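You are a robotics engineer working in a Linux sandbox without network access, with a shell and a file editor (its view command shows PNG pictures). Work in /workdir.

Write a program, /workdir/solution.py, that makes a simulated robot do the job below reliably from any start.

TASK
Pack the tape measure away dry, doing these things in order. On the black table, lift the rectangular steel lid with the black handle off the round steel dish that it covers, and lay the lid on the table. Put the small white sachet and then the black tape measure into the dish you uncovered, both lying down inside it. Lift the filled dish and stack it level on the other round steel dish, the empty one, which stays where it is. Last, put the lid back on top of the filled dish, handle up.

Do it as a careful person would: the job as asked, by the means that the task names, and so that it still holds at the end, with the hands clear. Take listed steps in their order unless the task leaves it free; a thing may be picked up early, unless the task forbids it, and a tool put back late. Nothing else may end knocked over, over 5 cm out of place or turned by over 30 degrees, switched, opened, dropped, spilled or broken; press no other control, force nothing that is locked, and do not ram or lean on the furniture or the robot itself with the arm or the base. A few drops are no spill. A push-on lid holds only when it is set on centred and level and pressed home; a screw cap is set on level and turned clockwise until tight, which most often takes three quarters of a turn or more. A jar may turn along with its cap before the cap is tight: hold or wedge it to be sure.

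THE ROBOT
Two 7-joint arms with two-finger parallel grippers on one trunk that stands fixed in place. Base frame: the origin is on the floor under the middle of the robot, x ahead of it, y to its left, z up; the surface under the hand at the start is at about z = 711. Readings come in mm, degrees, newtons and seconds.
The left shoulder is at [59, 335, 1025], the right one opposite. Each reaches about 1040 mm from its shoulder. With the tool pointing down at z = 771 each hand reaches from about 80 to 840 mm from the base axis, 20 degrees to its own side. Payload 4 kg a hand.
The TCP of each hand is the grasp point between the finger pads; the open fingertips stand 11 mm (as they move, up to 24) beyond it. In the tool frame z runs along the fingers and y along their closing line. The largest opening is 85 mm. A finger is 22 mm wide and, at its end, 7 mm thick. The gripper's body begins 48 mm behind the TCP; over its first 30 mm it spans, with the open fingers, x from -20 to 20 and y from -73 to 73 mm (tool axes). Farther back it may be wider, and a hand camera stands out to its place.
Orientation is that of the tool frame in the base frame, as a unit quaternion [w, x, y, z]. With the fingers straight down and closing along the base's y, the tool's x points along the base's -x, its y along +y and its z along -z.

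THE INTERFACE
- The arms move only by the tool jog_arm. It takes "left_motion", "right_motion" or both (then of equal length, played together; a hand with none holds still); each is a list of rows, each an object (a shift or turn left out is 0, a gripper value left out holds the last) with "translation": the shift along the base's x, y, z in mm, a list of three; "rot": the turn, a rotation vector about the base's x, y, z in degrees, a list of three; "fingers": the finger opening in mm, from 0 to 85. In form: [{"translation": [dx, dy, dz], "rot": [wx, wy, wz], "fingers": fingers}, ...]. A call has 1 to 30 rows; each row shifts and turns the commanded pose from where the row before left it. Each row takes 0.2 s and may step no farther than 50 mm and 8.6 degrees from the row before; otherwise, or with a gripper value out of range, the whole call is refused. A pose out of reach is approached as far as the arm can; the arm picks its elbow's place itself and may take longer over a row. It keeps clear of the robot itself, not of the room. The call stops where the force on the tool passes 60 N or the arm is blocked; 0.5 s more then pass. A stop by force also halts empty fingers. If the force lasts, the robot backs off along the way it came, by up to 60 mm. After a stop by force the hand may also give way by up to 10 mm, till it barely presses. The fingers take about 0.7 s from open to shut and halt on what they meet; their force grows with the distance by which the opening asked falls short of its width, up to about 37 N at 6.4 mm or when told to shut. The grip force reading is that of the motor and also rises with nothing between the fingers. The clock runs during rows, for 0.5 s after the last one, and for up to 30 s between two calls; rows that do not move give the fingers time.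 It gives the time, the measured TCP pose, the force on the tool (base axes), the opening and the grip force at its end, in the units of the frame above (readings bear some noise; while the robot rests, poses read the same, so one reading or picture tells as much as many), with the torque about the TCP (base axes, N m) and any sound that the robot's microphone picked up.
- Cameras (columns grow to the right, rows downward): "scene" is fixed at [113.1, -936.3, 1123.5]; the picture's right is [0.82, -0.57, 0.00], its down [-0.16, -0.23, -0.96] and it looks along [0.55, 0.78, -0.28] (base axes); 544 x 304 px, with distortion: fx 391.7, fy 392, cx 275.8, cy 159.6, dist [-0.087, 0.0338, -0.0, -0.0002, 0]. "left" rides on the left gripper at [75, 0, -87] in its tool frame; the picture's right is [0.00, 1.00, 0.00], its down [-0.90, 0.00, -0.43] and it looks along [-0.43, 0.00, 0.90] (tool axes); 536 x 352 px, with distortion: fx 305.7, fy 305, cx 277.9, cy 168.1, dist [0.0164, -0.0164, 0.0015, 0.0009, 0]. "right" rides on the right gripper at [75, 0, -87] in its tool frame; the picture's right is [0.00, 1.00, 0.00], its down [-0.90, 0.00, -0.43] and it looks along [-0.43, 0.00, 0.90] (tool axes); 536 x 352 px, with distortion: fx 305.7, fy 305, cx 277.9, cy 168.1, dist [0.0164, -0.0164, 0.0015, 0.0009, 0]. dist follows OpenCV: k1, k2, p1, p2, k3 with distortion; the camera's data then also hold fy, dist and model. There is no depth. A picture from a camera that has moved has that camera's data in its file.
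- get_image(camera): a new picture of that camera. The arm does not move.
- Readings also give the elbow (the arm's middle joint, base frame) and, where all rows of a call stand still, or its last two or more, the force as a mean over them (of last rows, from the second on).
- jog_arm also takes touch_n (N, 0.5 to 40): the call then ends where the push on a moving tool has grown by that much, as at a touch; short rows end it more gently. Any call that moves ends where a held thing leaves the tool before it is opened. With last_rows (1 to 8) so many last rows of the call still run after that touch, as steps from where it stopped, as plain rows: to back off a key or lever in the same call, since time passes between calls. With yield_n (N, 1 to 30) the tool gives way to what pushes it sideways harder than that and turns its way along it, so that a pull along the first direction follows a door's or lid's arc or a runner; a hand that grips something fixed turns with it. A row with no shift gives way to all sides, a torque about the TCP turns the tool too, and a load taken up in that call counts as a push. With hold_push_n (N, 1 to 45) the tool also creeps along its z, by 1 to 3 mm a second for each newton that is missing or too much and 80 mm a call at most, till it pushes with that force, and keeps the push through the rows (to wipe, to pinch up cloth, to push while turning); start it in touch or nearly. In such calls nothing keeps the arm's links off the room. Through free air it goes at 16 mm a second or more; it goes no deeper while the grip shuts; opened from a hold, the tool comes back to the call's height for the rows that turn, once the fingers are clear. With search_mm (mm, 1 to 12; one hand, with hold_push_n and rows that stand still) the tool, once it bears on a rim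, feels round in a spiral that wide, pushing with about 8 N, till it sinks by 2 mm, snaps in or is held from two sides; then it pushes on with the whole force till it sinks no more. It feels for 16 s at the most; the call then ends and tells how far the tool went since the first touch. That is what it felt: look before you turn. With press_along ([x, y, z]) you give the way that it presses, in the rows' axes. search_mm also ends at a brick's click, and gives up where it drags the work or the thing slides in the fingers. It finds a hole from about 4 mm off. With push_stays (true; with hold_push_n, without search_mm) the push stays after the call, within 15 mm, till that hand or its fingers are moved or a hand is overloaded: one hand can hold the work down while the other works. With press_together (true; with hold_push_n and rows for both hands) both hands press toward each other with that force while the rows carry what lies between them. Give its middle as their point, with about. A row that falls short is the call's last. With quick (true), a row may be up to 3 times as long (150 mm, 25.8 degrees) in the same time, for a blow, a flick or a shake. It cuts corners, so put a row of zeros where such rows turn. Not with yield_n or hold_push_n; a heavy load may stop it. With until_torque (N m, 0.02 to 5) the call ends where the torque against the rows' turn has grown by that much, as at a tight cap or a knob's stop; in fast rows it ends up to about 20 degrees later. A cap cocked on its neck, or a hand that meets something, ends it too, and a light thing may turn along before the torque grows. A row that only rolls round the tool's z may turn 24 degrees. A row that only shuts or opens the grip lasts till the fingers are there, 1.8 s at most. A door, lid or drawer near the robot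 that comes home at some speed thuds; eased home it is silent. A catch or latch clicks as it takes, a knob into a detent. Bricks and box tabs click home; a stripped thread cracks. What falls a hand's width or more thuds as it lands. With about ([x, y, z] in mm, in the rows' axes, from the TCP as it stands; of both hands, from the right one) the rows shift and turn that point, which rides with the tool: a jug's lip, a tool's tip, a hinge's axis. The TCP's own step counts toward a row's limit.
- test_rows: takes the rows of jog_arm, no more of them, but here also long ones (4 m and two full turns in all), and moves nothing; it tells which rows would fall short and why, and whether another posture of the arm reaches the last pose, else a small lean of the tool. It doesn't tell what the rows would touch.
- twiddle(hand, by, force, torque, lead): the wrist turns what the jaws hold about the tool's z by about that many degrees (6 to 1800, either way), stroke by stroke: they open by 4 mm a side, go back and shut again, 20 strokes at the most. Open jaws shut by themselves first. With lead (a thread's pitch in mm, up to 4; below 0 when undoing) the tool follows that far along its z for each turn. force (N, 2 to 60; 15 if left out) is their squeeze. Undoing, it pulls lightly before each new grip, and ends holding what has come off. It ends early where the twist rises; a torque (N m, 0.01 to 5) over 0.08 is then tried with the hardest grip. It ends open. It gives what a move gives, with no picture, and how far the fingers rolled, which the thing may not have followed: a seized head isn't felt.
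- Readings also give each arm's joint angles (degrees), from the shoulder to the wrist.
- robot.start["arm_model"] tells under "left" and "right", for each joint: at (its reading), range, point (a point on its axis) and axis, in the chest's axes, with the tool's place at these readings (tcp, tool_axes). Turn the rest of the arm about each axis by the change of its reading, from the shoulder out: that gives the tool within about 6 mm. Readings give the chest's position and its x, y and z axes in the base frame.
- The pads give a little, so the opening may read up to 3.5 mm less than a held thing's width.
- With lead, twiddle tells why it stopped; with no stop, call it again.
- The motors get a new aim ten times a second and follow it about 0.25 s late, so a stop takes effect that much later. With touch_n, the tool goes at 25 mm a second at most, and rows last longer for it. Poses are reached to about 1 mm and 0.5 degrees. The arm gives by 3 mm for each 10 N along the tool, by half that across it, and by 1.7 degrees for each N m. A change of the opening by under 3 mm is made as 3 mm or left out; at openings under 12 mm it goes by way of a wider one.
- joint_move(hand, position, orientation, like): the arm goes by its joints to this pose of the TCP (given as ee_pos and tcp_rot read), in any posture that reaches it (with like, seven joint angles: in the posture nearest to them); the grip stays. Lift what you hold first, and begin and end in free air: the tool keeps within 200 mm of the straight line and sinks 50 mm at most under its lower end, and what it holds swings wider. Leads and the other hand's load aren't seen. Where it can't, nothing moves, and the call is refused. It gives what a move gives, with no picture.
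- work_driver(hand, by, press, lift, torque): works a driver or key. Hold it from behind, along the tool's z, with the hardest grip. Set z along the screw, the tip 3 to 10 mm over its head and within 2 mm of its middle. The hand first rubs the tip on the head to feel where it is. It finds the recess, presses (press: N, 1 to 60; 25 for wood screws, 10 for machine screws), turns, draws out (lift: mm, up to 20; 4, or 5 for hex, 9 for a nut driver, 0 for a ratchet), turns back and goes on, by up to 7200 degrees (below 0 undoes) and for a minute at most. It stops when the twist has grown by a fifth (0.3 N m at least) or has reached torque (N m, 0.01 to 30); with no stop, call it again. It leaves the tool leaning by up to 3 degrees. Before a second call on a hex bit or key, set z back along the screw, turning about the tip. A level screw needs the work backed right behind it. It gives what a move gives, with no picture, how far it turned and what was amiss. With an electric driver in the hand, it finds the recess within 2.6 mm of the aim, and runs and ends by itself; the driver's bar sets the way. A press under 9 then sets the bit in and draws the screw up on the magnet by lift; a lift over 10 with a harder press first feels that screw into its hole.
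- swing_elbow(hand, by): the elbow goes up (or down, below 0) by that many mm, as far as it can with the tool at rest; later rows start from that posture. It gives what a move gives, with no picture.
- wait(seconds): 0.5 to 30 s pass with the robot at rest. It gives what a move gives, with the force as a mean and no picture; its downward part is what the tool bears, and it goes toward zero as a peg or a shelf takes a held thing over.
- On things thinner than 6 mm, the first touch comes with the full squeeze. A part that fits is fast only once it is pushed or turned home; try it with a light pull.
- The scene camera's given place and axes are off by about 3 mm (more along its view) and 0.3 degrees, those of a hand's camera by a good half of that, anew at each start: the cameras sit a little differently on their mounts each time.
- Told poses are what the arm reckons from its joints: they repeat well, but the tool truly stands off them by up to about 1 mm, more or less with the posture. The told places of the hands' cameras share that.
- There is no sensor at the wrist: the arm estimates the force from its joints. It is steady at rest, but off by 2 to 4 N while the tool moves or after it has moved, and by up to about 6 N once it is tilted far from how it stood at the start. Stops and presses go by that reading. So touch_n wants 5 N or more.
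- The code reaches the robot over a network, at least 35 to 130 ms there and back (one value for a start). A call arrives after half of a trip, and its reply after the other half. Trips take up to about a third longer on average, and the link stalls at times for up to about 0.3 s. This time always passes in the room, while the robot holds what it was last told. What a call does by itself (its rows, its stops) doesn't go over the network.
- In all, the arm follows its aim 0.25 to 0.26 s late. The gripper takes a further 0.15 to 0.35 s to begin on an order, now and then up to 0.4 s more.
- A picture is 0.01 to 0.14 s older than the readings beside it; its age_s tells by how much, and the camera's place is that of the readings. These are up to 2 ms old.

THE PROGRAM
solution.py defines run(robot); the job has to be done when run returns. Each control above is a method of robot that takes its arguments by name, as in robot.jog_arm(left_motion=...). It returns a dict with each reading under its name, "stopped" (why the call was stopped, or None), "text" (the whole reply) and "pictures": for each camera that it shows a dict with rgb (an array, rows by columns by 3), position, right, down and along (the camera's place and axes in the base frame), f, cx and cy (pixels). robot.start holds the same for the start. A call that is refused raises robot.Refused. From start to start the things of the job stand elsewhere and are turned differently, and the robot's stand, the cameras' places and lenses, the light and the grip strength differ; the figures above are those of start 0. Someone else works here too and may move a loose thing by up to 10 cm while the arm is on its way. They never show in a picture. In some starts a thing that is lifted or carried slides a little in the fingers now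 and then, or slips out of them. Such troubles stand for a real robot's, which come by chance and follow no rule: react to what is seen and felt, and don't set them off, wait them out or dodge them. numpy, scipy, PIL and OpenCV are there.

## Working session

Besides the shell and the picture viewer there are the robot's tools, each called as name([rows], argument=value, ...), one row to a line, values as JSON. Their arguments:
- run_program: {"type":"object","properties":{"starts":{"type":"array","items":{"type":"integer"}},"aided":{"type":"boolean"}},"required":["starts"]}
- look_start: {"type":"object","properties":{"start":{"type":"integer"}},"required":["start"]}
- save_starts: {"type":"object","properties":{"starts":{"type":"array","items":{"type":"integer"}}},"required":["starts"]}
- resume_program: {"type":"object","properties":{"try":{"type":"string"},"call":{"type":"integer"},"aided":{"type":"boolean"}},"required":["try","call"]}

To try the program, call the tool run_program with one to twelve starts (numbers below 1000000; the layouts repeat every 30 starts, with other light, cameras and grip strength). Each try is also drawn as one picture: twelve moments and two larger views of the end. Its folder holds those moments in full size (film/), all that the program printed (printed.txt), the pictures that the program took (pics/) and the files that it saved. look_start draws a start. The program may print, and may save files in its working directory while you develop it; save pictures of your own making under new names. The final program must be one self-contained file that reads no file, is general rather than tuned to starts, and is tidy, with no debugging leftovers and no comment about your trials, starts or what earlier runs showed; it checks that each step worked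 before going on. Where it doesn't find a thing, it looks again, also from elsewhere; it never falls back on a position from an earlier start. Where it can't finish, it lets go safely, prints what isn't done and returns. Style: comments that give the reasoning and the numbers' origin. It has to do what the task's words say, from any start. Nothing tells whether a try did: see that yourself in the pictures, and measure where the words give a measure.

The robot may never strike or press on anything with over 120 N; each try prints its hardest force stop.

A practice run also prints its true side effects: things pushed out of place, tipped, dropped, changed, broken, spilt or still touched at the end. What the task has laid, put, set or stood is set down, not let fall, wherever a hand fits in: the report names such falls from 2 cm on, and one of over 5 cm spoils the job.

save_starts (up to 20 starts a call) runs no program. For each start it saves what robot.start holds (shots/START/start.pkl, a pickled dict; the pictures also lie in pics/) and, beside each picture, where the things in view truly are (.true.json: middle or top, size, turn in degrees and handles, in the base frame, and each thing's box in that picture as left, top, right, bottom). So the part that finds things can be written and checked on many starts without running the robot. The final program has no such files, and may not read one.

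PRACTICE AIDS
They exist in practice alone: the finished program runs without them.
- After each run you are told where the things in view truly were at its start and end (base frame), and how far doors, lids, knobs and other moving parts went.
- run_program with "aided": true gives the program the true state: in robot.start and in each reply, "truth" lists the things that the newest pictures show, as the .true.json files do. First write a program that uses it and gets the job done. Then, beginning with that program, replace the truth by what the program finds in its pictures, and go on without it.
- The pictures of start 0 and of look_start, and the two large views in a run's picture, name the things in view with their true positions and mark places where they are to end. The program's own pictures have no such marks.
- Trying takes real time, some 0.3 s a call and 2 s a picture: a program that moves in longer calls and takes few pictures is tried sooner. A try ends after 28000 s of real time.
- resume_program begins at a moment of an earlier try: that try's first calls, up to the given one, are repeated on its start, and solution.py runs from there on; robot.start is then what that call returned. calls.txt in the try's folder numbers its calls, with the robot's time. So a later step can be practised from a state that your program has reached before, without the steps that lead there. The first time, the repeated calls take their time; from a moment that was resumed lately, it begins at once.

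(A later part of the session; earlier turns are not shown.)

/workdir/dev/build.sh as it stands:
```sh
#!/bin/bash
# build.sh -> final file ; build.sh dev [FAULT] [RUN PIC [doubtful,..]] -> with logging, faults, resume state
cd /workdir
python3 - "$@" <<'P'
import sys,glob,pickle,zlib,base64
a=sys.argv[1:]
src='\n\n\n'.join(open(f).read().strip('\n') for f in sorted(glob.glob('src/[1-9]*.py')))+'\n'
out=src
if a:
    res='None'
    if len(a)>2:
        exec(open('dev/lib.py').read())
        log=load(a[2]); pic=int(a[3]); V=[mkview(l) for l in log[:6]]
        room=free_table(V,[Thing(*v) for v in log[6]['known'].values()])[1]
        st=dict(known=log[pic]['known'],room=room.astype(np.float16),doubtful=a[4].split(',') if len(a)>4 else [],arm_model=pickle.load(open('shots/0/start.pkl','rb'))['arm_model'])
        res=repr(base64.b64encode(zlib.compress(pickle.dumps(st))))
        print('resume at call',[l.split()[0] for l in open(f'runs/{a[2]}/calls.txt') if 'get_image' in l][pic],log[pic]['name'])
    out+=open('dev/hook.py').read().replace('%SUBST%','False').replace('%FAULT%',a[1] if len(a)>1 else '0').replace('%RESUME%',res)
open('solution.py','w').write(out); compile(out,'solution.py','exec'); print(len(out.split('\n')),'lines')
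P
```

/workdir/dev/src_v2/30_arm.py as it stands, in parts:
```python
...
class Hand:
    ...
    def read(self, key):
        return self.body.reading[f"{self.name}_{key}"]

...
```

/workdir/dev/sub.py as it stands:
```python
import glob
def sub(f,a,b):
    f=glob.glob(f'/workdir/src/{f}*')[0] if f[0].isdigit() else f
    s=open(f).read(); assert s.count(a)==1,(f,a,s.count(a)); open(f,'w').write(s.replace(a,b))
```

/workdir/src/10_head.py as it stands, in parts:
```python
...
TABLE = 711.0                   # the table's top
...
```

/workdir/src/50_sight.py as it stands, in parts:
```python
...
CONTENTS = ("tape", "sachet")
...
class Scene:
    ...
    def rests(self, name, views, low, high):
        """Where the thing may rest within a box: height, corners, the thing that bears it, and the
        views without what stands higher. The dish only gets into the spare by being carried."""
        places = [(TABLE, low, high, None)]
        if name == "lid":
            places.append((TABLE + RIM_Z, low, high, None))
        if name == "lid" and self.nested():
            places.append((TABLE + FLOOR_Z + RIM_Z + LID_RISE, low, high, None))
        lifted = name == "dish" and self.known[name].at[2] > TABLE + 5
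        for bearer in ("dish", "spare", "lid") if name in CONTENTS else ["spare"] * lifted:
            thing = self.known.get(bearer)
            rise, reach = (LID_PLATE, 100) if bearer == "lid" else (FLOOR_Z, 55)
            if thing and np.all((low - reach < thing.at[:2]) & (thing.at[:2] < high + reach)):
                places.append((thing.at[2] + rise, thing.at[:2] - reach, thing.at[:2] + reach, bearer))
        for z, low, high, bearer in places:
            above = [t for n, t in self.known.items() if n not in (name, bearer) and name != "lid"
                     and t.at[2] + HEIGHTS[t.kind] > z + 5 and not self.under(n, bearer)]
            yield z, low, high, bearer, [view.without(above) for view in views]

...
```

```bash
cd /workdir && cat > /tmp/e1.py <<'P'
exec(open('dev/sub.py').read())
sub('50','''        lifted = name == "dish" and self.known[name].at[2] > TABLE + 5
        for bearer in ("dish", "spare", "lid") if name in CONTENTS else ["spare"] * lifted:
''','''        bearers = ["dish", "spare", "lid"] if name in CONTENTS else []
        if name == "dish" and name in self.known and self.known[name].at[2] > TABLE + 5:
            bearers = ["spare"]
        for bearer in bearers:
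''')
P
python3 /tmp/e1.py && dev/build.sh dev "['pack:tape@0.99']" && cat dev/hook.py && OMP_NUM_THREADS=1 timeout 550 python3 dev/replay.py 012_start118 2>&1 | tail -40
```

```text
1761 lines


# ======================= DEV HOOK =======================
import pickle, sys, time, traceback
np.set_printoptions(suppress=True, precision=1, linewidth=200)
_K={'parts bath lid':'lid','steel parts dish':'dish','desiccant sachet':'sachet','tape measure':'tape'}
_H={'lid':19,'dish':21,'sachet':2,'tape':16.5}
LOG=[]; TXT=[]; SUBST=%SUBST%; _S=[]
def say(*a): TXT.append(' '.join(str(x) for x in a))
def _truth(tr):
    return [replace(Thing(_K[t['name']],np.array(t['centre'])-_H[_K[t['name']]]*UP,t['yaw']),score=t['tilt']) for t in (tr or []) if t['name'] in _K]
def _stack():
    f=sys._getframe(2); n=[]
    while f:
        c=f.f_code.co_name
        if c not in ('work','look_at','<lambda>') and c[0]!='_' and isinstance(f.f_locals.get('self'),(Job,Scene)): n.append(c+(':'+f.f_locals['name'] if isinstance(f.f_locals.get('name'),str) and c in('transfer','seek') else ''))
        f=f.f_back
    return '/'.join(n[::-1])
_si=Scene.__init__
def _i(self,*a): _si(self,*a); _S.append(self)
Scene.__init__=_i
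def _view(hand):
    r=hand.body.robot.get_image(camera=hand.name); pic=r['pictures'][hand.name]
    v=View(pic,hand.pose[:3],tool_axes(hand.pose),hand.opening); v.index=len(LOG); v.truth=_truth(r.get('truth'))
    LOG.append(dict(name=_stack(),cam=pic,truth=r.get('truth'),pose=hand.pose,w=hand.opening,hand=hand.name,known={k:(t.kind,t.at.copy(),t.yaw,t.lean.copy(),t.score,t.look) for k,t in _S[0].known.items()},t=hand.body.reading['time']))
    say(f"#{v.index} t{hand.body.reading['time']:.0f} {LOG[-1]['name']} {hand.name[0]} {hand.pose.round()} w{hand.opening:.1f}")
    return v
Hand.view=_view
def _cmp(thing,views):
    T=[t for v in views for t in v.truth if t.kind==thing.kind]
    if not T: return None,''
    c=thing.to_base(_H[thing.kind]*UP)-_H[thing.kind]*UP
    t=min(T,key=lambda t:np.linalg.norm(t.at-c))
    dy=wrap(thing.yaw-t.yaw,SHAPES[t.kind].period)
    return t,f" err{c-t.at} dyaw{dy:.0f} ttilt{t.score}"+(' BAD' if np.linalg.norm(c-t.at)>8 or abs(dy)>10 or abs(t.score-thing.tilt)>6 else '')
_loc=Scene.locate
def _locate(self,name,views,*a,**k):
    last=self.known.get(name); t0=time.process_time()
    ok=_loc(self,name,views,*a,**k)
    th=self.known.get(name); txt=''
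    if th is not None:
        t,txt=_cmp(th,views)
        txt=f"{th.at} y{th.yaw:.0f} lean{th.lean} s{th.score:.2f}"+txt+(f" moved{th.apart(last):.0f}" if last else '')
    say(f"   loc {name} {[v.index for v in views] if len(views)>1 else ''} {'ok' if ok else 'NOTFOUND'} {txt} {time.process_time()-t0:.1f}s")
    return ok
Scene.locate=_locate
_ft=Scene.fit_tumbled
def _ftt(self,views,*a):
    f=_ft(self,views,*a); say(f"   tumbled {f.look} {f.at} y{f.yaw:.0f} s{f.score:.2f}{_cmp(f,views)[1].replace('BAD','')}"); return f
Scene.fit_tumbled=_ftt
_fn=Job.fit_near
def _fit(self,name,view,*a):
    f=_fn(self,name,view,*a); self._fits=getattr(self,'_fits',[])[-1:]+[f]
    if sys._getframe(1).f_code.co_name=='pick': say(f"   near {name} s{f.score:.2f}{_cmp(self.known[name],[view])[1]}")
    return f
Job.fit_near=_fit
_hs=Job.has_slid
def _has_slid(self,name,hand,view):
    r=_hs(self,name,hand,view); th=self.known[name]
    say(f"   held {'SLID' if r else ''} tilt{th.tilt:.0f} "+(' '.join(f"s{f.score:.2f}/t{f.tilt:.0f}" for f in self._fits) if name!='sachet' else '')+f"{_cmp(th,[view])[1]} g{hand.read('grasp_force'):.0f}")
    return r
Job.has_slid=_has_slid
_feel=Hand.feel
def _f(self,pose,*a,**k):
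    r=_feel(self,pose,*a,**k); say(f"   feel{a} -> {r if r is None else round(r,1)} at {self.pose[:3]} F{np.array(self.read('force'))} w{self.opening:.1f}"); return r
Hand.feel=_f
_call=Body.call
def _c(self,control,**k):
    r=_call(self,control,**k)
    if r and ('touch_n' not in k or 'as much as was asked' not in r): say('   STOP',control,r)
    for line in self.reading['text'].split('\n'):
        if 'sound' in line.lower() or 'heard' in line.lower(): say('   SOUND',line[:150])
    return r
Body.call=_c
_pt=plan_transfer; _last=[None]
def plan_transfer(hands,thing,goals,*a,**k):
    t0=time.process_time(); p=_pt(hands,thing,goals,*a,**k)
    s=f"   plan {thing.kind} "+(f"{p.hand.name[0]} c{p.cost:.1f} pick{p.pick.round()} place{p.place.round()} goal{p.goal.round()}" if p else f'NONE goals={len(goals)}')
    if s!=_last[0]: say(s+f" {time.process_time()-t0:.1f}s")
    _last[0]=s
    return p
_ti=Trouble.__init__
def _t(self,*a): _ti(self,*a); say('   TROUBLE',*a)
Trouble.__init__=_t
_grip=Hand.grip
def _g(self,o): _grip(self,o); say(f"   grip {o:.0f} -> {self.opening:.1f} g{self.read('grasp_force'):.0f}") if o<40 and sys._getframe(1).f_code.co_name=='pick' else None
Hand.grip=_g
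FAULT=%FAULT%; RESUME=%RESUME%; _F={}
_mv=Hand.move
def _m(self,*poses,**k):
    f=sys._getframe(1)
    if f.f_code.co_name=='carry':
        key=_stack().split('/')[0]+':'+f.f_locals['name']; L=f.f_locals
        if key in _F and np.hypot(*L['way'][:2])>15 and (L['leg']+1)/L['legs']>=_F[key]:
            share=_F.pop(key); share=max(0.05,1-(np.random.uniform(55,100)-20)/np.hypot(*L['way'][:2])) if share==0.99 else share; say('   FAULT',key,round(share,2))
            _mv(self,L['start']+L['way']*share,**k)
            self.jog([{'fingers':min(self.opening+14,85.)}]); self.jog([{'fingers':float(self.asked)}])
            raise Trouble('injected')
    return _mv(self,*poses,**k)
Hand.move=_m
class _Resumed:
    def __init__(self,robot,st):
        self.r=robot; self.start=dict(robot.wait(seconds=0.5)); self.start['arm_model']=st['arm_model']
    def __getattr__(self,n): return getattr(self.r,n)
if RESUME:
    import base64, zlib
    _st=pickle.loads(zlib.decompress(base64.b64decode(RESUME))); _ji=Job.__init__
    def _j(self,robot):
        _ji(self,_Resumed(robot,_st)); self.known.update({k:Thing(*v) for k,v in _st['known'].items()})
        self.scene.table=(Chart(*WORK_AREA,2.0),_st['room'].astype(np.float32)); self.doubtful=list(_st['doubtful'])
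    Job.__init__=_j
_run=run
def run(robot):
    if FAULT:
        rng=np.random.default_rng(int(time.time()*1000)%100000)
        keys=FAULT if isinstance(FAULT,list) else rng.choice(['uncover:lid','pack:tape','pack:tape','stack:dish','stack:dish','cover:lid','pack:sachet'],FAULT,replace=False)
        for k in keys: _F[str(k).split('@')[0]]=float(k.split('@')[1]) if '@' in k else rng.uniform(0.05,1)
        print('faults',{k:round(v,2) for k,v in _F.items()})
    try: _run(robot)
    except Exception: say(traceback.format_exc()); print(traceback.format_exc()[-600:])
    finally:
        pickle.dump(LOG,open('log.pkl','wb')); open('log.txt','w').write('\n'.join(TXT)+'\n')
        print('bad',sum('BAD' in l and 'NOTF' not in l for l in TXT),'notfound',sum('NOTF' in l for l in TXT),'slid',sum('SLID' in l for l in TXT),'pics',len(LOG))
start118 survey lid s1.00 err[ 2.  -1.4  0. ] dyaw0 tilt0.0/0 10.9s
start118 survey spare s0.90 err[0.7 0.1 0. ] dyaw0 tilt0.0/0 1.0s
start118 survey sachet s0.87 err[ 5.1 -0.1  0. ] dyaw0 tilt0.0/0 3.2s
start118 survey tape s0.83 err[ 3.1  0.3 -0.5] dyaw-2 tilt0.0/0 7.8s
   6 transfer:lid/reach_for lid s1.00 err[ 0.5 -1.9  0. ] dyaw-0 tilt0.0/0 0.4s
   11 iew/seek:lid/look_near lid s1.00 err[ 2.1 -1.2  0. ] dyaw-0 tilt0.0/0 0.4s
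   12 ew/seek:dish/look_near dish s0.86 err[ 1.6 -1.5  0. ] dyaw0 tilt0.0/0 0.2s
   13 /seek:sachet/look_near sachet s0.78 err[ 2.4 -0.4  0. ] dyaw1 tilt0.0/0 0.1s
   14 nsfer:sachet/reach_for sachet s0.69 err[ 2.5 -0.   0. ] dyaw2 tilt0.0/0 0.1s
   18 ew/seek:dish/look_near dish s0.90 err[ 0.7 -0.3  0. ] dyaw0 tilt0.0/0 0.2s
   19 ew/seek:tape/look_near tape s0.87 err[ 0.9  2.5 -0.5] dyaw1 tilt0.0/0 0.3s
   20 ransfer:tape/reach_for tape s0.86 err[-0.4  1.1 -0.5] dyaw0 tilt0.0/0 0.3s
   24 ew/seek:dish/look_near dish s0.89 err[ 0.9 -0.3  0. ] dyaw0 tilt0.0/0 0.2s
   25 k/seek:spare/look_near spare s0.86 err[ 0.8 -0.   0. ] dyaw0 tilt0.0/0 0.2s
   26 ransfer:dish/reach_for dish s0.65 err[2.  0.4 0. ] dyaw0 tilt0.0/0 0.2s
   35 ew/seek:dish/look_near dish s0.74 err[ 1.2 -0.8  0. ] dyaw0 tilt0.0/0 0.3s
   36 transfer:lid/reach_for lid s1.00 err[ 1.1 -1.1  0. ] dyaw-0 tilt0.0/0 0.5s
   42 iew/seek:lid/look_near lid s1.00 err[ 2.   0.  -0.4] dyaw1 tilt2.8/4 0.5s
```

run_program(starts=[61,63,74,70,85,88], aided=true)

```text
start 61: the program ran to its end; ended at 1387 s after 1217 calls; force stops 0; side effects: none; picture: runs/018_start61/film.png
truly, at the start (base frame, mm): parts bath lid middle [536.0, 64.0, 772.0], turned 90.0 degrees; black card table top [616.0, -66.0, 711.0], turned 90.0 degrees; desiccant sachet middle [844.0, 206.0, 713.0], turned -13.0 degrees; steel parts dish middle [536.0, 64.0, 732.0], turned 90.0 degrees; tape measure middle [487.0, -159.0, 728.0], turned 118.0 degrees; steel parts dish middle [638.0, 280.0, 732.0], turned 24.0 degrees; tape lock slide middle [513.0, -149.0, 725.0], slid to 0.0 (shut 0.0, open 6.0); tape hook middle [502.0, -135.0, 725.0], slid to -0.0 (shut 0.0, open 210.0); mobile phone middle [632.0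, -121.0, 716.0], turned 57.0 degrees; yellow square head middle [338.0, -190.0, 721.0], slid to -0.0 (shut -20.0, open 301.0); combination square middle [331.0, -40.0, 717.0], turned 76.0 degrees; test supply middle [513.0, 540.0, 763.0], turned 90.0 degrees; sway bar middle [769.0, -490.0, 757.0], turned 99.0 degrees; loom connector middle [828.0, -320.0, 802.0], turned to -1.1 degrees (shut -15.0, open 60.0); short bush bracket middle [327.0, -419.0, 780.0], turned to 0.0 degrees (shut 0.0, open 45.0)
truly, at the end (base frame, mm): parts bath lid middle [742.0, 95.0, 730.0], turned 120.0 degrees; black card table top [616.0, -66.0, 711.0], turned 90.0 degrees; desiccant sachet middle [534.0, 62.0, 727.0], turned 30.0 degrees; steel parts dish middle [536.0, 64.0, 732.0], turned 90.0 degrees; tape measure middle [458.0, 225.0, 728.0], turned 90.0 degrees; steel parts dish middle [638.0, 280.0, 732.0], turned 24.0 degrees; short bush bracket middle [327.0, -419.0, 780.0], turned to 0.0 degrees (shut 0.0, open 45.0); blue bleed nipple cap middle [577.0, -470.0, 788.0], turned 99.0 degrees; test supply middle [513.0, 540.0, 763.0], turned 90.0 degrees; tape hook middle [482.0, 239.0, 725.0], slid to -0.0 (shut 0.0, open 210.0); test supply plug middle [367.0, 670.0, 811.0], turned 90.0 degrees; tape lock slide middle [485.0, 221.0, 725.0], slid to 0.0 (shut 0.0, open 6.0); far sway bar arm middle [234.0, -543.0, 753.0], turned to -0.0 degrees (shut 0.0, open 25.0); yellow square head middle [338.0, -190.0, 721.0], slid to -0.0 (shut -20.0, open 301.0); test supply power key middle [595.0, 576.0, 738.0], slid to -0.0 (shut 0.0, open 2.0); test supply cord middle [397.0, 643.0, 731.0]
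truly, parts that move: tape lock slide slides from 0 (shut) to 6 (open) mm: 0 at the start, 0 to 0 on the way, 0 at the end; tape hook slides from 0 (shut) to 210 (open) mm: -0 at the start, -0 to -0 on the way, -0 at the end; yellow square head slides from -20 (shut) to 301 (open) mm: -0 at the start, -0 to -0 on the way, -0 at the end; loom connector turns from -15 (shut) to 60 (open) degrees: -1.1 at the start, -1.1 to -1.1 on the way, -1.1 at the end; short bush bracket turns from 0 (shut) to 45 (open) degrees: 0 at the start, 0 to 0 on the way, 0 at the end; far sway bar arm turns from 0 (shut) to 25 (open) degrees: -0 at the start, -0 to -0 on the way, -0 at the end; square lock nut turns from 0 (shut) to 180 (open) degrees: 180 at the start, 180 to 180 on the way, 180 at the end; test supply power key slides from 0 (shut) to 2 (open) mm: -0 at the start, -0 to -0 on the way, -0 at the end
faults {'pack:tape': 0.99}
Trouble: the sachet did not come to rest in its place.
Trouble: the tape slipped out of the fingers.
Not done: putting the tape into the dish; stacking the dish on the other one; putting the lid back on; checking the dish; checking the tape.
bad 15 notfound 36 slid 0 pics 287

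start 63: the program ran to its end; ended at 360 s after 238 calls; force stops 0; side effects: none; picture: runs/018_start63/film.png
truly, at the start (base frame, mm): parts bath lid middle [536.0, 113.0, 772.0], turned 90.0 degrees; black card table top [616.0, -16.0, 711.0], turned 90.0 degrees; desiccant sachet middle [943.0, 81.0, 713.0], turned -141.0 degrees; steel parts dish middle [536.0, 113.0, 732.0], turned 90.0 degrees; tape measure middle [456.0, -119.0, 728.0], turned 7.0 degrees; steel parts dish middle [711.0, 142.0, 732.0], turned -13.0 degrees; tape lock slide middle [456.0, -147.0, 725.0], slid to 0.0 (shut 0.0, open 6.0); tape hook middle [474.0, -141.0, 725.0], slid to -0.0 (shut 0.0, open 210.0); test supply middle [513.0, 590.0, 763.0], turned 90.0 degrees; yellow square head middle [338.0, -140.0, 721.0], slid to 0.0 (shut -20.0, open 301.0); square lock nut middle [329.0, -129.0, 724.0], turned to 180.0 degrees (shut 0.0, open 180.0); short bush bracket middle [327.0, -369.0, 780.0], turned to 0.0 degrees (shut 0.0, open 45.0); test supply power key middle [595.0, 626.0, 738.0], slid to -0.0 (shut 0.0, open 2.0); combination square middle [331.0, 10.0, 717.0], turned 76.0 degrees; red test probe middle [750.0, 547.0, 722.0], turned -90.0 degrees; blue bleed nipple cap middle [577.0, -420.0, 788.0], turned 99.0 degrees
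truly, at the end (base frame, mm): parts bath lid middle [708.0, 143.0, 790.0], turned 120.0 degrees; black card table top [616.0, -16.0, 711.0], turned 90.0 degrees; steel parts dish middle [710.0, 143.0, 746.0], turned 90.0 degrees; steel parts dish middle [710.0, 142.0, 732.0], turned -13.0 degrees; short bush bracket middle [327.0, -369.0, 780.0], turned to 0.0 degrees (shut 0.0, open 45.0); blue bleed nipple cap middle [577.0, -420.0, 788.0], turned 99.0 degrees; test supply middle [513.0, 590.0, 763.0], turned 90.0 degrees; far sway bar arm middle [234.0, -494.0, 753.0], turned to -0.0 degrees (shut 0.0, open 25.0); sway bar middle [768.0, -440.0, 757.0], turned 99.0 degrees; test supply power key middle [595.0, 626.0, 738.0], slid to -0.0 (shut 0.0, open 2.0); yellow square head middle [338.0, -140.0, 721.0], slid to 0.0 (shut -20.0, open 301.0); test supply cord middle [397.0, 693.0, 731.0]
truly, parts that move: tape lock slide slides from 0 (shut) to 6 (open) mm: 0 at the start, 0 to 0 on the way, 0 at the end; tape hook slides from 0 (shut) to 210 (open) mm: -0 at the start, -0 to -0 on the way, -0 at the end; yellow square head slides from -20 (shut) to 301 (open) mm: 0 at the start, 0 to 0 on the way, 0 at the end; square lock nut turns from 0 (shut) to 180 (open) degrees: 180 at the start, 180 to 180 on the way, 180 at the end; short bush bracket turns from 0 (shut) to 45 (open) degrees: 0 at the start, 0 to 0 on the way, 0 at the end; test supply power key slides from 0 (shut) to 2 (open) mm: -0 at the start, -0 to -0 on the way, -0 at the end; far sway bar arm turns from 0 (shut) to 25 (open) degrees: -0 at the start, -0 to -0 on the way, -0 at the end; caliper lock screw turns from 0 (shut) to 120 (open) degrees: 0 at the start, 0 to 0 on the way, 0 at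 the end
faults {'pack:tape': 0.99}
Trouble: the sachet is not between the fingers.
Trouble: injected.
The tape measure is packed away.
bad 0 notfound 3 slid 0 pics 54

start 74: the program ran to its end; ended at 789 s after 527 calls; force stops 0; side effects: none; picture: runs/018_start74/film.png
truly, at the start (base frame, mm): parts bath lid middle [586.0, 63.0, 772.0], turned 90.0 degrees; black card table top [666.0, -66.0, 711.0], turned 90.0 degrees; desiccant sachet middle [968.0, 170.0, 713.0], turned -56.0 degrees; steel parts dish middle [586.0, 63.0, 732.0], turned 90.0 degrees; tape measure middle [495.0, -88.0, 728.0], turned 17.0 degrees; steel parts dish middle [582.0, 277.0, 732.0], turned -31.0 degrees; tape lock slide middle [500.0, -116.0, 725.0], slid to 0.0 (shut 0.0, open 6.0); tape hook middle [516.0, -107.0, 725.0], slid to -0.0 (shut 0.0, open 210.0); square lock nut middle [379.0, -179.0, 724.0], turned to 180.0 degrees (shut 0.0, open 180.0); combination square middle [381.0, -40.0, 717.0], turned 76.0 degrees; yellow square head middle [388.0, -190.0, 721.0], slid to -0.0 (shut -20.0, open 301.0); mobile phone middle [681.0, -121.0, 716.0], turned 57.0 degrees; test supply middle [563.0, 540.0, 763.0], turned 90.0 degrees; short bush bracket middle [377.0, -419.0, 780.0], turned to 0.0 degrees (shut 0.0, open 45.0)
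truly, at the end (base frame, mm): parts bath lid middle [575.0, 261.0, 791.0], turned 90.0 degrees; black card table top [666.0, -66.0, 711.0], turned 90.0 degrees; steel parts dish middle [570.0, 260.0, 746.0], turned 97.0 degrees; tape measure middle [568.0, 248.0, 756.0], turned -26.0 degrees; steel parts dish middle [570.0, 260.0, 732.0], turned -30.0 degrees; short bush bracket middle [377.0, -419.0, 780.0], turned to 0.0 degrees (shut 0.0, open 45.0); blue bleed nipple cap middle [627.0, -470.0, 788.0], turned 99.0 degrees; test supply middle [563.0, 540.0, 763.0], turned 90.0 degrees; far sway bar arm middle [284.0, -544.0, 753.0], turned to -0.0 degrees (shut 0.0, open 25.0); test supply plug middle [417.0, 670.0, 811.0], turned 90.0 degrees; yellow square head middle [388.0, -190.0, 721.0], slid to -0.0 (shut -20.0, open 301.0); sway bar middle [818.0, -490.0, 757.0], turned 99.0 degrees
truly, parts that move: tape lock slide slides from 0 (shut) to 6 (open) mm: 0 at the start, 0 to 0 on the way, 0 at the end; tape hook slides from 0 (shut) to 210 (open) mm: -0 at the start, -0 to -0 on the way, -0 at the end; square lock nut turns from 0 (shut) to 180 (open) degrees: 180 at the start, 180 to 180 on the way, 180 at the end; yellow square head slides from -20 (shut) to 301 (open) mm: -0 at the start, -0 to -0 on the way, -0 at the end; short bush bracket turns from 0 (shut) to 45 (open) degrees: 0 at the start, 0 to 0 on the way, 0 at the end; far sway bar arm turns from 0 (shut) to 25 (open) degrees: -0 at the start, -0 to -0 on the way, -0 at the end; loom connector turns from -15 (shut) to 60 (open) degrees: -1.1 at the start, -1.1 to -1.1 on the way, -1.1 at the end; phone volume key slides from 0 (shut) to 1 (open) mm: -0 at the start, -0 to -0 on the way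, -0 at the end
faults {'pack:tape': 0.99}
Trouble: the tape slipped out of the fingers.
Trouble: the left hand did not arrive: out of reach.
The tape measure is packed away.
bad 2 notfound 31 slid 0 pics 116

start 70: the program ran to its end; ended at 313 s after 207 calls; force stops 0; side effects: none; picture: runs/018_start70/film.png
truly, at the start (base frame, mm): parts bath lid middle [814.0, 36.0, 772.0], turned -90.0 degrees; black card table top [734.0, 166.0, 711.0], turned -90.0 degrees; desiccant sachet middle [432.0, -49.0, 713.0], turned 69.0 degrees; steel parts dish middle [814.0, 36.0, 732.0], turned -90.0 degrees; tape measure middle [886.0, 244.0, 728.0], turned -116.0 degrees; steel parts dish middle [757.0, -193.0, 732.0], turned -115.0 degrees; loom connector middle [522.0, 420.0, 802.0], turned to -1.1 degrees (shut -15.0, open 60.0); caliper slider middle [447.0, 247.0, 719.0], slid to 55.0 (shut 0.0, open 150.0); caliper lock screw middle [437.0, 225.0, 716.0], turned to 0.0 degrees (shut 0.0, open 120.0); dial caliper middle [429.0, 255.0, 714.0], turned -170.0 degrees; caliper thumb wheel middle [417.0, 255.0, 715.0], turned to 573.0 degrees (shut -20.0, open 1600.0); loom tail middle [477.0, 473.0, 800.0], turned to 0.0 degrees (shut -50.0, open 50.0); long bush bracket middle [368.0, 415.0, 768.0], turned to -0.0 degrees (shut 0.0, open 60.0); phone power key middle [674.0, 224.0, 717.0], slid to -0.0 (shut 0.0, open 1.0); red test probe middle [600.0, -397.0, 722.0], turned 90.0 degrees; phone volume key middle [701.0, 266.0, 717.0], slid to -0.0 (shut 0.0, open 1.0)
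truly, at the end (base frame, mm): parts bath lid middle [757.0, -188.0, 790.0], turned -60.0 degrees; black card table top [734.0, 166.0, 711.0], turned -90.0 degrees; desiccant sachet middle [722.0, -194.0, 741.0], turned 107.0 degrees; steel parts dish middle [757.0, -193.0, 746.0], turned -86.0 degrees; tape measure middle [782.0, -174.0, 756.0], turned -121.0 degrees; steel parts dish middle [757.0, -193.0, 732.0], turned -114.0 degrees; loom tail middle [477.0, 473.0, 800.0], turned to 0.0 degrees (shut -50.0, open 50.0); loom connector middle [522.0, 420.0, 802.0], turned to -1.1 degrees (shut -15.0, open 60.0); long bush bracket middle [368.0, 415.0, 768.0], turned to -0.0 degrees (shut 0.0, open 60.0); caliper slider middle [447.0, 247.0, 719.0], slid to 55.0 (shut 0.0, open 150.0); dial caliper middle [429.0, 255.0, 714.0], turned -170.0 degrees; sway bar middle [582.0, 590.0, 757.0], turned -81.0 degrees; red test probe middle [600.0, -397.0, 722.0], turned 90.0 degrees; two-core probe lead middle [668.0, -558.0, 714.0]; test supply power key middle [755.0, -476.0, 738.0], slid to -0.0 (shut 0.0, open 2.0); blue bleed nipple cap middle [773.0, 570.0, 788.0], turned -81.0 degrees
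truly, parts that move: loom connector turns from -15 (shut) to 60 (open) degrees: -1.1 at the start, -1.1 to -1.1 on the way, -1.1 at the end; caliper slider slides from 0 (shut) to 150 (open) mm: 55 at the start, 55 to 55 on the way, 55 at the end; caliper lock screw turns from 0 (shut) to 120 (open) degrees: 0 at the start, 0 to 0 on the way, 0 at the end; caliper thumb wheel turns from -20 (shut) to 1600 (open) degrees: 573 at the start, 573 to 573 on the way, 573 at the end; loom tail turns from -50 (shut) to 50 (open) degrees: 0 at the start, 0 to 0 on the way, 0 at the end; long bush bracket turns from 0 (shut) to 60 (open) degrees: -0 at the start, -0 to -0 on the way, -0 at the end; phone power key slides from 0 (shut) to 1 (open) mm: -0 at the start, -0 to -0 on the way, -0 at the end; phone volume key slides from 0 (shut) to 1 (open) mm: -0 at the start, -0 to -0 on the way, -0 at the end
faults {'pack:tape': 0.99}
Trouble: the tape slipped out of the fingers.
Trouble: a finger met something on the way to the tape.
The tape measure is packed away.
bad 0 notfound 2 slid 0 pics 47

start 85: the program ran to its end; ended at 327 s after 242 calls; force stops 0; side effects: none; picture: runs/018_start85/film.png
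truly, at the start (base frame, mm): parts bath lid middle [586.0, 114.0, 772.0], turned 90.0 degrees; black card table top [666.0, -16.0, 711.0], turned 90.0 degrees; desiccant sachet middle [736.0, 49.0, 713.0], turned -90.0 degrees; steel parts dish middle [586.0, 114.0, 732.0], turned 90.0 degrees; tape measure middle [540.0, -50.0, 728.0], turned 167.0 degrees; steel parts dish middle [928.0, 230.0, 732.0], turned -5.0 degrees; tape hook middle [531.0, -23.0, 725.0], slid to -0.0 (shut 0.0, open 210.0); tape lock slide middle [549.0, -23.0, 725.0], slid to 0.0 (shut 0.0, open 6.0); yellow square head middle [388.0, -140.0, 721.0], slid to 0.0 (shut -20.0, open 301.0); mobile phone middle [682.0, -71.0, 716.0], turned 57.0 degrees; combination square middle [381.0, 10.0, 717.0], turned 76.0 degrees; short bush bracket middle [377.0, -369.0, 780.0], turned to 0.0 degrees (shut 0.0, open 45.0); blue bleed nipple cap middle [627.0, -420.0, 788.0], turned 99.0 degrees; sway bar middle [819.0, -440.0, 757.0], turned 99.0 degrees; loom connector middle [878.0, -270.0, 802.0], turned to -1.1 degrees (shut -15.0, open 60.0); test supply middle [563.0, 590.0, 763.0], turned 90.0 degrees
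truly, at the end (base frame, mm): parts bath lid middle [931.0, 232.0, 790.0], turned 139.0 degrees; black card table top [666.0, -16.0, 711.0], turned 90.0 degrees; steel parts dish middle [928.0, 230.0, 746.0], turned -2.0 degrees; tape measure middle [922.0, 208.0, 756.0], turned 158.0 degrees; steel parts dish middle [928.0, 230.0, 732.0], turned -5.0 degrees; short bush bracket middle [377.0, -369.0, 780.0], turned to 0.0 degrees (shut 0.0, open 45.0); far sway bar arm middle [284.0, -493.0, 753.0], turned to -0.0 degrees (shut 0.0, open 25.0); blue bleed nipple cap middle [627.0, -420.0, 788.0], turned 99.0 degrees; test supply middle [563.0, 590.0, 763.0], turned 90.0 degrees; test supply plug middle [417.0, 720.0, 811.0], turned 90.0 degrees; yellow square head middle [388.0, -140.0, 721.0], slid to 0.0 (shut -20.0, open 301.0); sway bar middle [819.0, -440.0, 757.0], turned 99.0 degrees
truly, parts that move: tape hook slides from 0 (shut) to 210 (open) mm: -0 at the start, -0 to -0 on the way, -0 at the end; tape lock slide slides from 0 (shut) to 6 (open) mm: 0 at the start, 0 to 0 on the way, 0 at the end; yellow square head slides from -20 (shut) to 301 (open) mm: 0 at the start, 0 to 0 on the way, 0 at the end; short bush bracket turns from 0 (shut) to 45 (open) degrees: 0 at the start, 0 to 0 on the way, 0 at the end; loom connector turns from -15 (shut) to 60 (open) degrees: -1.1 at the start, -1.1 to -1.1 on the way, -1.1 at the end; far sway bar arm turns from 0 (shut) to 25 (open) degrees: -0 at the start, -0 to -0 on the way, -0 at the end; square lock nut turns from 0 (shut) to 180 (open) degrees: 180 at the start, 180 to 180 on the way, 180 at the end; phone power key slides from 0 (shut) to 1 (open) mm: -0 at the start, -0 to -0 on the way, -0 at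 the end
faults {'pack:tape': 0.99}
Trouble: the sachet is no longer under the hand.
Trouble: the tape slipped out of the fingers.
The tape measure is packed away.
bad 1 notfound 2 slid 0 pics 58

start 88: the program ran to its end; ended at 377 s after 289 calls; force stops 0; side effects: none; picture: runs/018_start88/film.png
truly, at the start (base frame, mm): parts bath lid middle [536.0, 63.0, 772.0], turned 90.0 degrees; black card table top [616.0, -66.0, 711.0], turned 90.0 degrees; desiccant sachet middle [968.0, 103.0, 713.0], turned -84.0 degrees; steel parts dish middle [536.0, 63.0, 732.0], turned 90.0 degrees; tape measure middle [449.0, -65.0, 728.0], turned 23.0 degrees; steel parts dish middle [746.0, 217.0, 732.0], turned -178.0 degrees; tape lock slide middle [456.0, -92.0, 725.0], slid to 0.0 (shut 0.0, open 6.0); tape hook middle [472.0, -82.0, 725.0], slid to -0.0 (shut 0.0, open 210.0); mobile phone middle [631.0, -121.0, 716.0], turned 57.0 degrees; yellow square head middle [338.0, -190.0, 721.0], slid to -0.0 (shut -20.0, open 301.0); short bush bracket middle [327.0, -419.0, 780.0], turned to 0.0 degrees (shut 0.0, open 45.0); combination square middle [331.0, -40.0, 717.0], turned 76.0 degrees; sway bar middle [768.0, -490.0, 757.0], turned 99.0 degrees; test supply middle [513.0, 540.0, 763.0], turned 90.0 degrees; loom connector middle [828.0, -320.0, 802.0], turned to -1.1 degrees (shut -15.0, open 60.0)
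truly, at the end (base frame, mm): parts bath lid middle [806.0, 1.0, 730.0], turned 30.0 degrees; black card table top [616.0, -66.0, 711.0], turned 90.0 degrees; desiccant sachet middle [561.0, 77.0, 727.0], turned -60.0 degrees; steel parts dish middle [536.0, 64.0, 732.0], turned 90.0 degrees; tape measure middle [426.0, -128.0, 739.0], turned -10.0 degrees; steel parts dish middle [746.0, 217.0, 732.0], turned -178.0 degrees; short bush bracket middle [327.0, -419.0, 780.0], turned to 0.0 degrees (shut 0.0, open 45.0); blue bleed nipple cap middle [577.0, -470.0, 788.0], turned 99.0 degrees; test supply middle [513.0, 540.0, 763.0], turned 90.0 degrees; test supply plug middle [367.0, 670.0, 811.0], turned 90.0 degrees; far sway bar arm middle [234.0, -544.0, 753.0], turned to -0.0 degrees (shut 0.0, open 25.0); yellow square head middle [338.0, -190.0, 721.0], slid to -0.0 (shut -20.0, open 301.0); test supply power key middle [595.0, 576.0, 738.0], slid to -0.0 (shut 0.0, open 2.0); square lock nut middle [329.0, -179.0, 724.0], turned to 180.0 degrees (shut 0.0, open 180.0); tape hook middle [450.0, -130.0, 753.0], slid to -0.0 (shut 0.0, open 210.0); sway bar middle [768.0, -490.0, 757.0], turned 99.0 degrees
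truly, parts that move: tape lock slide slides from 0 (shut) to 6 (open) mm: 0 at the start, 0 to 0 on the way, -0 at the end; tape hook slides from 0 (shut) to 210 (open) mm: -0 at the start, -0 to -0 on the way, -0 at the end; yellow square head slides from -20 (shut) to 301 (open) mm: -0 at the start, -0 to -0 on the way, -0 at the end; short bush bracket turns from 0 (shut) to 45 (open) degrees: 0 at the start, 0 to 0 on the way, 0 at the end; loom connector turns from -15 (shut) to 60 (open) degrees: -1.1 at the start, -1.1 to -1.1 on the way, -1.1 at the end; far sway bar arm turns from 0 (shut) to 25 (open) degrees: -0 at the start, -0 to -0 on the way, -0 at the end; square lock nut turns from 0 (shut) to 180 (open) degrees: 180 at the start, 180 to 180 on the way, 180 at the end; test supply power key slides from 0 (shut) to 2 (open) mm: -0 at the start, -0 to -0 on the way, -0 at the end
faults {'pack:tape': 0.99}
Trouble: the sachet slipped out of the fingers.
Trouble: the tape slipped out of the fingers.
Trouble: joint_move was refused: it found no way there; nothing moved.
Trouble: joint_move was refused: it found no way there; nothing moved.
Trouble: joint_move was refused: it found no way there; nothing moved.
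Trouble: joint_move was refused: it found no way there; nothing moved.
Trouble: joint_move was refused: it found no way there; nothing moved.
Trouble: joint_move was refused: it found no way there; nothing moved.
Not done: laying the fallen tape down; putting the tape into the dish; stacking the dish on the other one; putting the lid back on; checking the dish; checking the tape.
bad 0 notfound 13 slid 0 pics 60
```

```bash
cd /workdir && cat dev/lg.sh; grep -n -A70 FAULT runs/018_start88/log.txt | cut -c1-190 | head -90
```

```text
#!/bin/bash
# lg.sh run from_pic to_pic
awk -v a="$2" -v b="${3:-999}" '/^#/{n=substr($1,2)+0} n>=a && n<=b' /workdir/runs/$1/log.txt | sed -E 's/\[ +/[/g; s/ +/ /g; s/ \]/]/g; s/\. / /g; s/\.\]/]/g; s/lean\[-?0 -?0\] //; s/transfer://; s/ [0-9.]+s$//' | cut -c1-210
83:   FAULT pack:tape 0.41
84-   TROUBLE injected
85-   TROUBLE the tape slipped out of the fingers
86-#30 t208 review/seek:dish/look_near l [487.  44. 862. -30.  15.  15.] w84.8
87-   loc dish  ok [534.7  63.4 711. ] y0 lean[0. 0.] s0.87 err[-1.3 -0.6  0. ] dyaw0 ttilt0 moved1 0.2s
88-#31 t211 review/seek:tape/look_near l [448.   2. 928. -30.  15.   0.] w85.2
89-   loc tape  NOTFOUND [475.9 -15.1 770.6] y63 lean[ 0.1 -0. ] s0.85 err[ 5.9 25.9 48.1] dyaw93 ttilt90 BAD moved0 0.5s
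90-#32 t216 review/seek:tape/look_near l [312. -57. 939. -30.  45.  30.] w85.2
91-   loc tape  NOTFOUND [475.9 -15.1 770.6] y63 lean[ 0.1 -0. ] s0.85 err[ 5.9 25.9 48.1] dyaw93 ttilt90 BAD moved0 0.5s
92-#33 t220 review/seek:tape/look_for_tumbled/look_round l [413.  21. 977. -30.  25.   0.] w84.8
93-#34 t223 review/seek:tape/look_for_tumbled/look_round l [ 429. -146.  951.  -30.    5.   30.] w84.8
94-#35 t226 review/seek:tape/look_for_tumbled/look_round l [575. -14. 970. -45.  -5. -15.] w84.8
95-   tumbled standing 1 [470.8 -38.8 711. ] y330 s0.60 err[  0.8   2.2 -11.5] dyaw0 ttilt90 
96-#36 t234 review/seek:tape/look_for_tumbled/look_round l [468. -36. 901. -45.   5.   0.] w84.8
97-#37 t238 review/seek:tape/look_for_tumbled/look_round l [469.  60. 868. -30.  25. -30.] w84.8
98-#38 t247 review/seek:tape/look_for_tumbled/look_round l [364. -75. 857. -30.  35.  30.] w84.8
99-   loc tape [36, 37, 38] NOTFOUND [475.9 -15.1 770.6] y63 lean[ 0.1 -0. ] s0.85 err[ 5.9 25.9 48.1] dyaw93 ttilt90 BAD moved0 1.0s
100-   tumbled standing 2 [469.5 -38.2 711. ] y329 s0.62 err[ -0.5   2.8 -11.5] dyaw-1 ttilt90 
101-   feel() -> None at [490.   -3.8 782.5] F[-1.3 -0.4  3. ] w0.0
102-#39 t264 review/seek:dish/look_near l [501.  63. 868.   0.  15.   0.] w85.2
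103-   loc dish  ok [535.4  63.3 711. ] y0 lean[0. 0.] s0.90 err[-0.6 -0.7  0. ] dyaw0 ttilt0 moved1 0.2s
104-#40 t267 review/seek:tape/look_near l [436. -39. 867.   0.  15.  -0.] w85.2
105-   loc tape  NOTFOUND [469.5 -38.2 711. ] y329 lean[0. 0.] s0.62 err[ 25.5  46.8 -11.5] dyaw-4 ttilt90 BAD moved0 0.5s
106-#41 t270 review/seek:tape/look_near l [ 349. -155.  879.   -0.   45.   30.] w85.2
107-   loc tape  NOTFOUND [469.5 -38.2 711. ] y329 lean[0. 0.] s0.62 err[ 25.5  46.8 -11.5] dyaw-4 ttilt90 BAD moved0 0.5s
108-#42 t274 review/seek:tape/look_for_tumbled/look_round l [396. -38. 978.  -0.  25.   0.] w85.2
109-#43 t277 review/seek:tape/look_for_tumbled/look_round l [495.  98. 952.  -0.   5. -30.] w85.2
110-#44 t282 review/seek:tape/look_for_tumbled/look_round l [568. -36. 970. -45.  -5. -15.] w85.2
111-   tumbled standing 1 [444.1 -83.1 711. ] y333 s0.68 err[  0.1   1.9 -11.5] dyaw0 ttilt90 
112-#45 t289 review/seek:tape/look_for_tumbled/look_round l [441. -81. 900. -45.   5.  -0.] w85.2
113-#46 t293 review/seek:tape/look_for_tumbled/look_round l [345. -81. 869. -60.  25.  30.] w85.2
114-#47 t303 review/seek:tape/look_for_tumbled/look_round l [480.  24. 857. -60.  35. -30.] w85.2
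115-   loc tape [45, 46, 47] NOTFOUND [469.5 -38.2 711. ] y329 lean[0. 0.] s0.62 err[ 25.5  46.8 -11.5] dyaw-4 ttilt90 BAD moved0 1.1s
116-   tumbled standing 2 [443.8 -82.  711. ] y332 s0.69 err[ -0.2   3.  -11.5] dyaw-1 ttilt90 
117-   feel() -> None at [461.9 -45.5 783. ] F[-2.9 -1.5  1.7] w0.0
118-#48 t324 review/seek:dish/look_near l [502.  64. 866.   0.  15.   0.] w81.6
119-   loc dish  ok [535.3  63.4 711. ] y0 lean[0. 0.] s0.91 err[-0.7 -0.6  0. ] dyaw0 ttilt0 moved0 0.2s
120-#49 t327 review/seek:tape/look_near l [409. -82. 867.   0.  15.   0.] w85.2
121-   loc tape  NOTFOUND [443.8 -82.  711. ] y332 lean[0. 0.] s0.69 err[ 17.8  46.  -11.5] dyaw-18 ttilt90 BAD moved0 0.5s
122-   TROUBLE joint_move was refused: it found no way there; nothing moved
123-#50 t332 review/seek:dish/look_near l [502.  64. 867.   0.  15.  -0.] w85.2
124-   loc dish  ok [535.3  63.3 711. ] y0 lean[0. 0.] s0.90 err[-0.7 -0.7  0. ] dyaw0 ttilt0 moved0 0.2s
125-#51 t335 review/seek:tape/look_near l [410. -83. 867.  -0.  15.   0.] w85.2
126-   loc tape  NOTFOUND [443.8 -82.  711. ] y332 lean[0. 0.] s0.69 err[ 17.8  46.  -11.5] dyaw-18 ttilt90 BAD moved0 0.5s
127-   TROUBLE joint_move was refused: it found no way there; nothing moved
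128-#52 t341 review/seek:dish/look_near l [501.  64. 867.  -0.  15.   0.] w85.2
129-   loc dish  ok [535.2  63.4 711. ] y0 lean[0. 0.] s0.91 err[-0.8 -0.6  0. ] dyaw0 ttilt0 moved0 0.2s
130-#53 t344 review/seek:tape/look_near l [410. -82. 866.  -0.  15.   0.] w85.2
131-   loc tape  NOTFOUND [443.8 -82.  711. ] y332 lean[0. 0.] s0.69 err[ 17.8  46.  -11.5] dyaw-18 ttilt90 BAD moved0 0.5s
132-   TROUBLE joint_move was refused: it found no way there; nothing moved
133-#54 t348 review/seek:dish/look_near l [501.  64. 867.   0.  15.  -0.] w85.2
134-   loc dish  ok [535.2  63.2 711. ] y0 lean[0. 0.] s0.91 err[-0.8 -0.8  0. ] dyaw0 ttilt0 moved0 0.2s
135-#55 t351 review/seek:tape/look_near l [410. -82. 867.   0.  15.  -0.] w85.2
136-   loc tape  NOTFOUND [443.8 -82.  711. ] y332 lean[0. 0.] s0.69 err[ 17.8  46.  -11.5] dyaw-18 ttilt90 BAD moved0 0.5s
137-   TROUBLE joint_move was refused: it found no way there; nothing moved
138-#56 t356 review/seek:dish/look_near l [502.  64. 867.   0.  15.  -0.] w85.2
139-   loc dish  ok [535.3  63.4 711. ] y0 lean[0. 0.] s0.90 err[-0.7 -0.6  0. ] dyaw0 ttilt0 moved0 0.2s
140-#57 t359 review/seek:tape/look_near l [410. -83. 867.  -0.  15.   0.] w85.2
141-   loc tape  NOTFOUND [443.8 -82.  711. ] y332 lean[0. 0.] s0.69 err[ 17.8  46.  -11.5] dyaw-18 ttilt90 BAD moved0 0.6s
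142-   TROUBLE joint_move was refused: it found no way there; nothing moved
143-#58 t364 review/seek:dish/look_near l [502.  64. 867.   0.  15.  -0.] w85.2
144-   loc dish  ok [535.5  63.4 711. ] y0 lean[0. 0.] s0.90 err[-0.5 -0.6  0. ] dyaw0 ttilt0 moved0 0.2s
145-#59 t366 review/seek:tape/look_near l [410. -83. 868.  -0.  15.   0.] w85.2
146-   loc tape  NOTFOUND [443.8 -82.  711. ] y332 lean[0. 0.] s0.69 err[ 17.8  46.  -11.5] dyaw-18 ttilt90 BAD moved0 0.5s
147-   TROUBLE joint_move was refused: it found no way there; nothing moved
```

```bash
cd /workdir && grep -A400 FAULT runs/018_start61/log.txt | cut -c1-170 | grep -v '^#' | head -60
```

```text
   FAULT pack:tape 0.81
   TROUBLE injected
   TROUBLE the tape slipped out of the fingers
   loc dish  ok [536.2  64.3 711. ] y0 lean[0. 0.] s0.83 err[0.2 0.3 0. ] dyaw0 ttilt0 moved1 0.3s
   loc tape  ok [456.  180.1 711. ] y84 lean[0. 0.] s0.83 err[-2.   1.1 -0.5] dyaw1 ttilt0 moved32 0.4s
   loc tape  ok [455.7 180.5 711. ] y83 lean[0. 0.] s0.85 err[-2.3  1.5 -0.5] dyaw-0 ttilt0 moved0 0.4s
   plan tape NONE goals=0 0.6s
   plan tape r c2.9 pick[451. 183. 743. -10.  35.  -9.] place[449. 226. 743.  -3.  35.  -9.] goal[454. 224. 711.  90.   0.] 0.3s
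   loc tape  ok [456.  178.6 711. ] y83 lean[0. 0.] s0.89 err[-2.  -0.4 -0.5] dyaw-0 ttilt0 moved2 0.4s
   feel() -> None at [451.9 180.6 742.9] F[-1.1  0.1 -1.9] w78.0
   near tape s0.90 err[-2.  -0.4 -0.5] dyaw-0 ttilt0
   grip 0 -> 57.7 g22
   held  tilt0 s0.90/t1 s0.90/t2 err[-2.1  1.1 -0.5] dyaw1 ttilt0 g23
   held  tilt0 s0.88/t1 s0.89/t3 err[-2.2  1.6 -0.2] dyaw1 ttilt0 g23
   loc dish  ok [535.   64.5 711. ] y0 lean[0. 0.] s0.67 err[-1.   0.5  0. ] dyaw0 ttilt0 moved1 0.1s
   feel() -> 9.6 at [449.9 225.7 743.6] F[-0.9  0.1  0.7] w57.7
   loc dish  ok [535.7  64.1 711. ] y0 lean[0. 0.] s0.86 err[-0.3  0.1  0. ] dyaw0 ttilt0 moved1 0.2s
   loc tape  ok [454.4 224.4 711. ] y90 lean[0. 0.] s0.86 err[-1.6  1.4 -0.5] dyaw1 ttilt0 moved0 0.3s
   loc tape  ok [454.3 224.1 711. ] y89 lean[0. 0.] s0.85 err[-1.7  1.1 -0.5] dyaw0 ttilt0 moved0 0.3s
   plan tape NONE goals=0 0.5s
   plan tape r c0.5 pick[454. 224. 735.  -1.  -0.   0.] place[454. 224. 735.   0.  -0.   0.] goal[454. 224. 711.  90.   0.] 0.3s
   loc tape  ok [453.2 224.1 711. ] y89 lean[0. 0.] s0.84 err[-2.8  1.1 -0.5] dyaw0 ttilt0 moved1 0.4s
   feel() -> None at [452.7 223.3 734.7] F[0.1 1.2 1.8] w78.3
   near tape s0.72 err[-2.8  1.1 -0.5] dyaw0 ttilt0
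   grip 0 -> 56.0 g23
   held  tilt0 s0.73/t3 s0.78/t5 err[-3.3  0.9 -0.1] dyaw0 ttilt0 g23
   held  tilt0 s0.74/t3 s0.79/t7 err[-3.6  0.6  0.4] dyaw1 ttilt0 g23
   loc dish  NOTFOUND [535.7  64.1 711. ] y0 lean[0. 0.] s0.86 err[-0.3  0.1  0. ] dyaw0 ttilt0 moved0 0.1s
   feel() -> 10.0 at [454.1 224.  735.2] F[-1.   0.   0.7] w56.0
   loc dish  ok [535.7  63.9 711. ] y0 lean[0. 0.] s0.85 err[-0.3 -0.1  0. ] dyaw0 ttilt0 moved0 0.3s
   loc tape  ok [455.4 224.7 711. ] y91 lean[0. 0.] s0.84 err[-2.6  0.7 -0.5] dyaw1 ttilt0 moved1 0.3s
   loc tape  ok [455.3 224.8 711. ] y90 lean[0. 0.] s0.85 err[-2.7  0.8 -0.5] dyaw0 ttilt0 moved0 0.3s
   plan tape NONE goals=0 0.6s
   plan tape r c0.5 pick[455. 225. 735.   0.  -0.   0.] place[454. 224. 735.  -0.  -0.   0.] goal[454. 224. 711.  90.   0.] 0.3s
   loc tape  ok [454.4 224.8 711. ] y90 lean[0. 0.] s0.84 err[-3.6  0.8 -0.5] dyaw0 ttilt0 moved1 0.4s
   feel() -> None at [453.8 225.2 734.1] F[0.6 0.5 1.5] w78.3
   near tape s0.73 err[-3.6  0.8 -0.5] dyaw0 ttilt0
   grip 0 -> 56.0 g23
   held  tilt0 s0.77/t5 s0.78/t5 err[-3.9 -0.2 -0.4] dyaw1 ttilt0 g23
   held  tilt0 s0.79/t5 s0.78/t6 err[-3.7  0.1 -0.5] dyaw1 ttilt0 g23
   loc dish  NOTFOUND [535.7  63.9 711. ] y0 lean[0. 0.] s0.85 err[-0.3 -0.1  0. ] dyaw0 ttilt0 moved0 0.1s
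   feel() -> 9.9 at [453.9 225.4 733.6] F[0.5 0.3 0.3] w56.0
   loc dish  ok [536.   63.8 711. ] y0 lean[0. 0.] s0.86 err[ 0.  -0.2  0. ] dyaw0 ttilt0 moved0 0.3s
   loc tape  ok [455.9 226.1 711. ] y90 lean[0. 0.] s0.85 err[-2.1  1.1 -0.5] dyaw1 ttilt0 moved2 0.3s
   loc tape  ok [455.9 226.1 711. ] y90 lean[0. 0.] s0.84 err[-2.1  1.1 -0.5] dyaw1 ttilt0 moved0 0.3s
   plan tape NONE goals=0 0.6s
   plan tape r c0.5 pick[456. 226. 735.  -0.  -0.   0.] place[454. 224. 735.  -0.  -0.   0.] goal[454. 224. 711.  90.   0.] 0.3s
   loc tape  ok [454.7 226.  711. ] y89 lean[0. 0.] s0.82 err[-3.3  1.  -0.5] dyaw0 ttilt0 moved1 0.3s
   feel() -> None at [454.2 226.  733.4] F[ 0.8 -0.4 -0.9] w78.3
   near tape s0.73 err[-3.3  1.  -0.5] dyaw0 ttilt0
   grip 0 -> 56.0 g22
   held  tilt0 s0.72/t4 s0.75/t7 err[-4.2 -0.  -0.1] dyaw0 ttilt0 g23
   held  tilt0 s0.72/t4 s0.74/t6 err[-3.1 -0.2 -0.6] dyaw1 ttilt0 g23
   loc dish  NOTFOUND [536.   63.8 711. ] y0 lean[0. 0.] s0.86 err[ 0.  -0.2  0. ] dyaw0 ttilt0 moved0 0.2s
   feel() -> 9.9 at [454.  224.9 733.9] F[ 1.9 -1.1  0.4] w56.0
   loc dish  ok [535.8  63.9 711. ] y0 lean[0. 0.] s0.85 err[-0.2 -0.1  0. ] dyaw0 ttilt0 moved0 0.2s
   loc tape  ok [455.5 225.6 711. ] y90 lean[0. 0.] s0.86 err[-2.5  0.6 -0.5] dyaw1 ttilt0 moved2 0.3s
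   loc tape  ok [455.5 225.6 711. ] y90 lean[0. 0.] s0.86 err[-2.5  0.6 -0.5] dyaw1 ttilt0 moved0 0.3s
   plan tape NONE goals=0 0.5s
   plan tape r c0.5 pick[456. 226. 735.  -0.  -0.   0.] place[454. 224. 735.  -0.  -0.   0.] goal[454. 224. 711.  90.   0.] 0.3s
```

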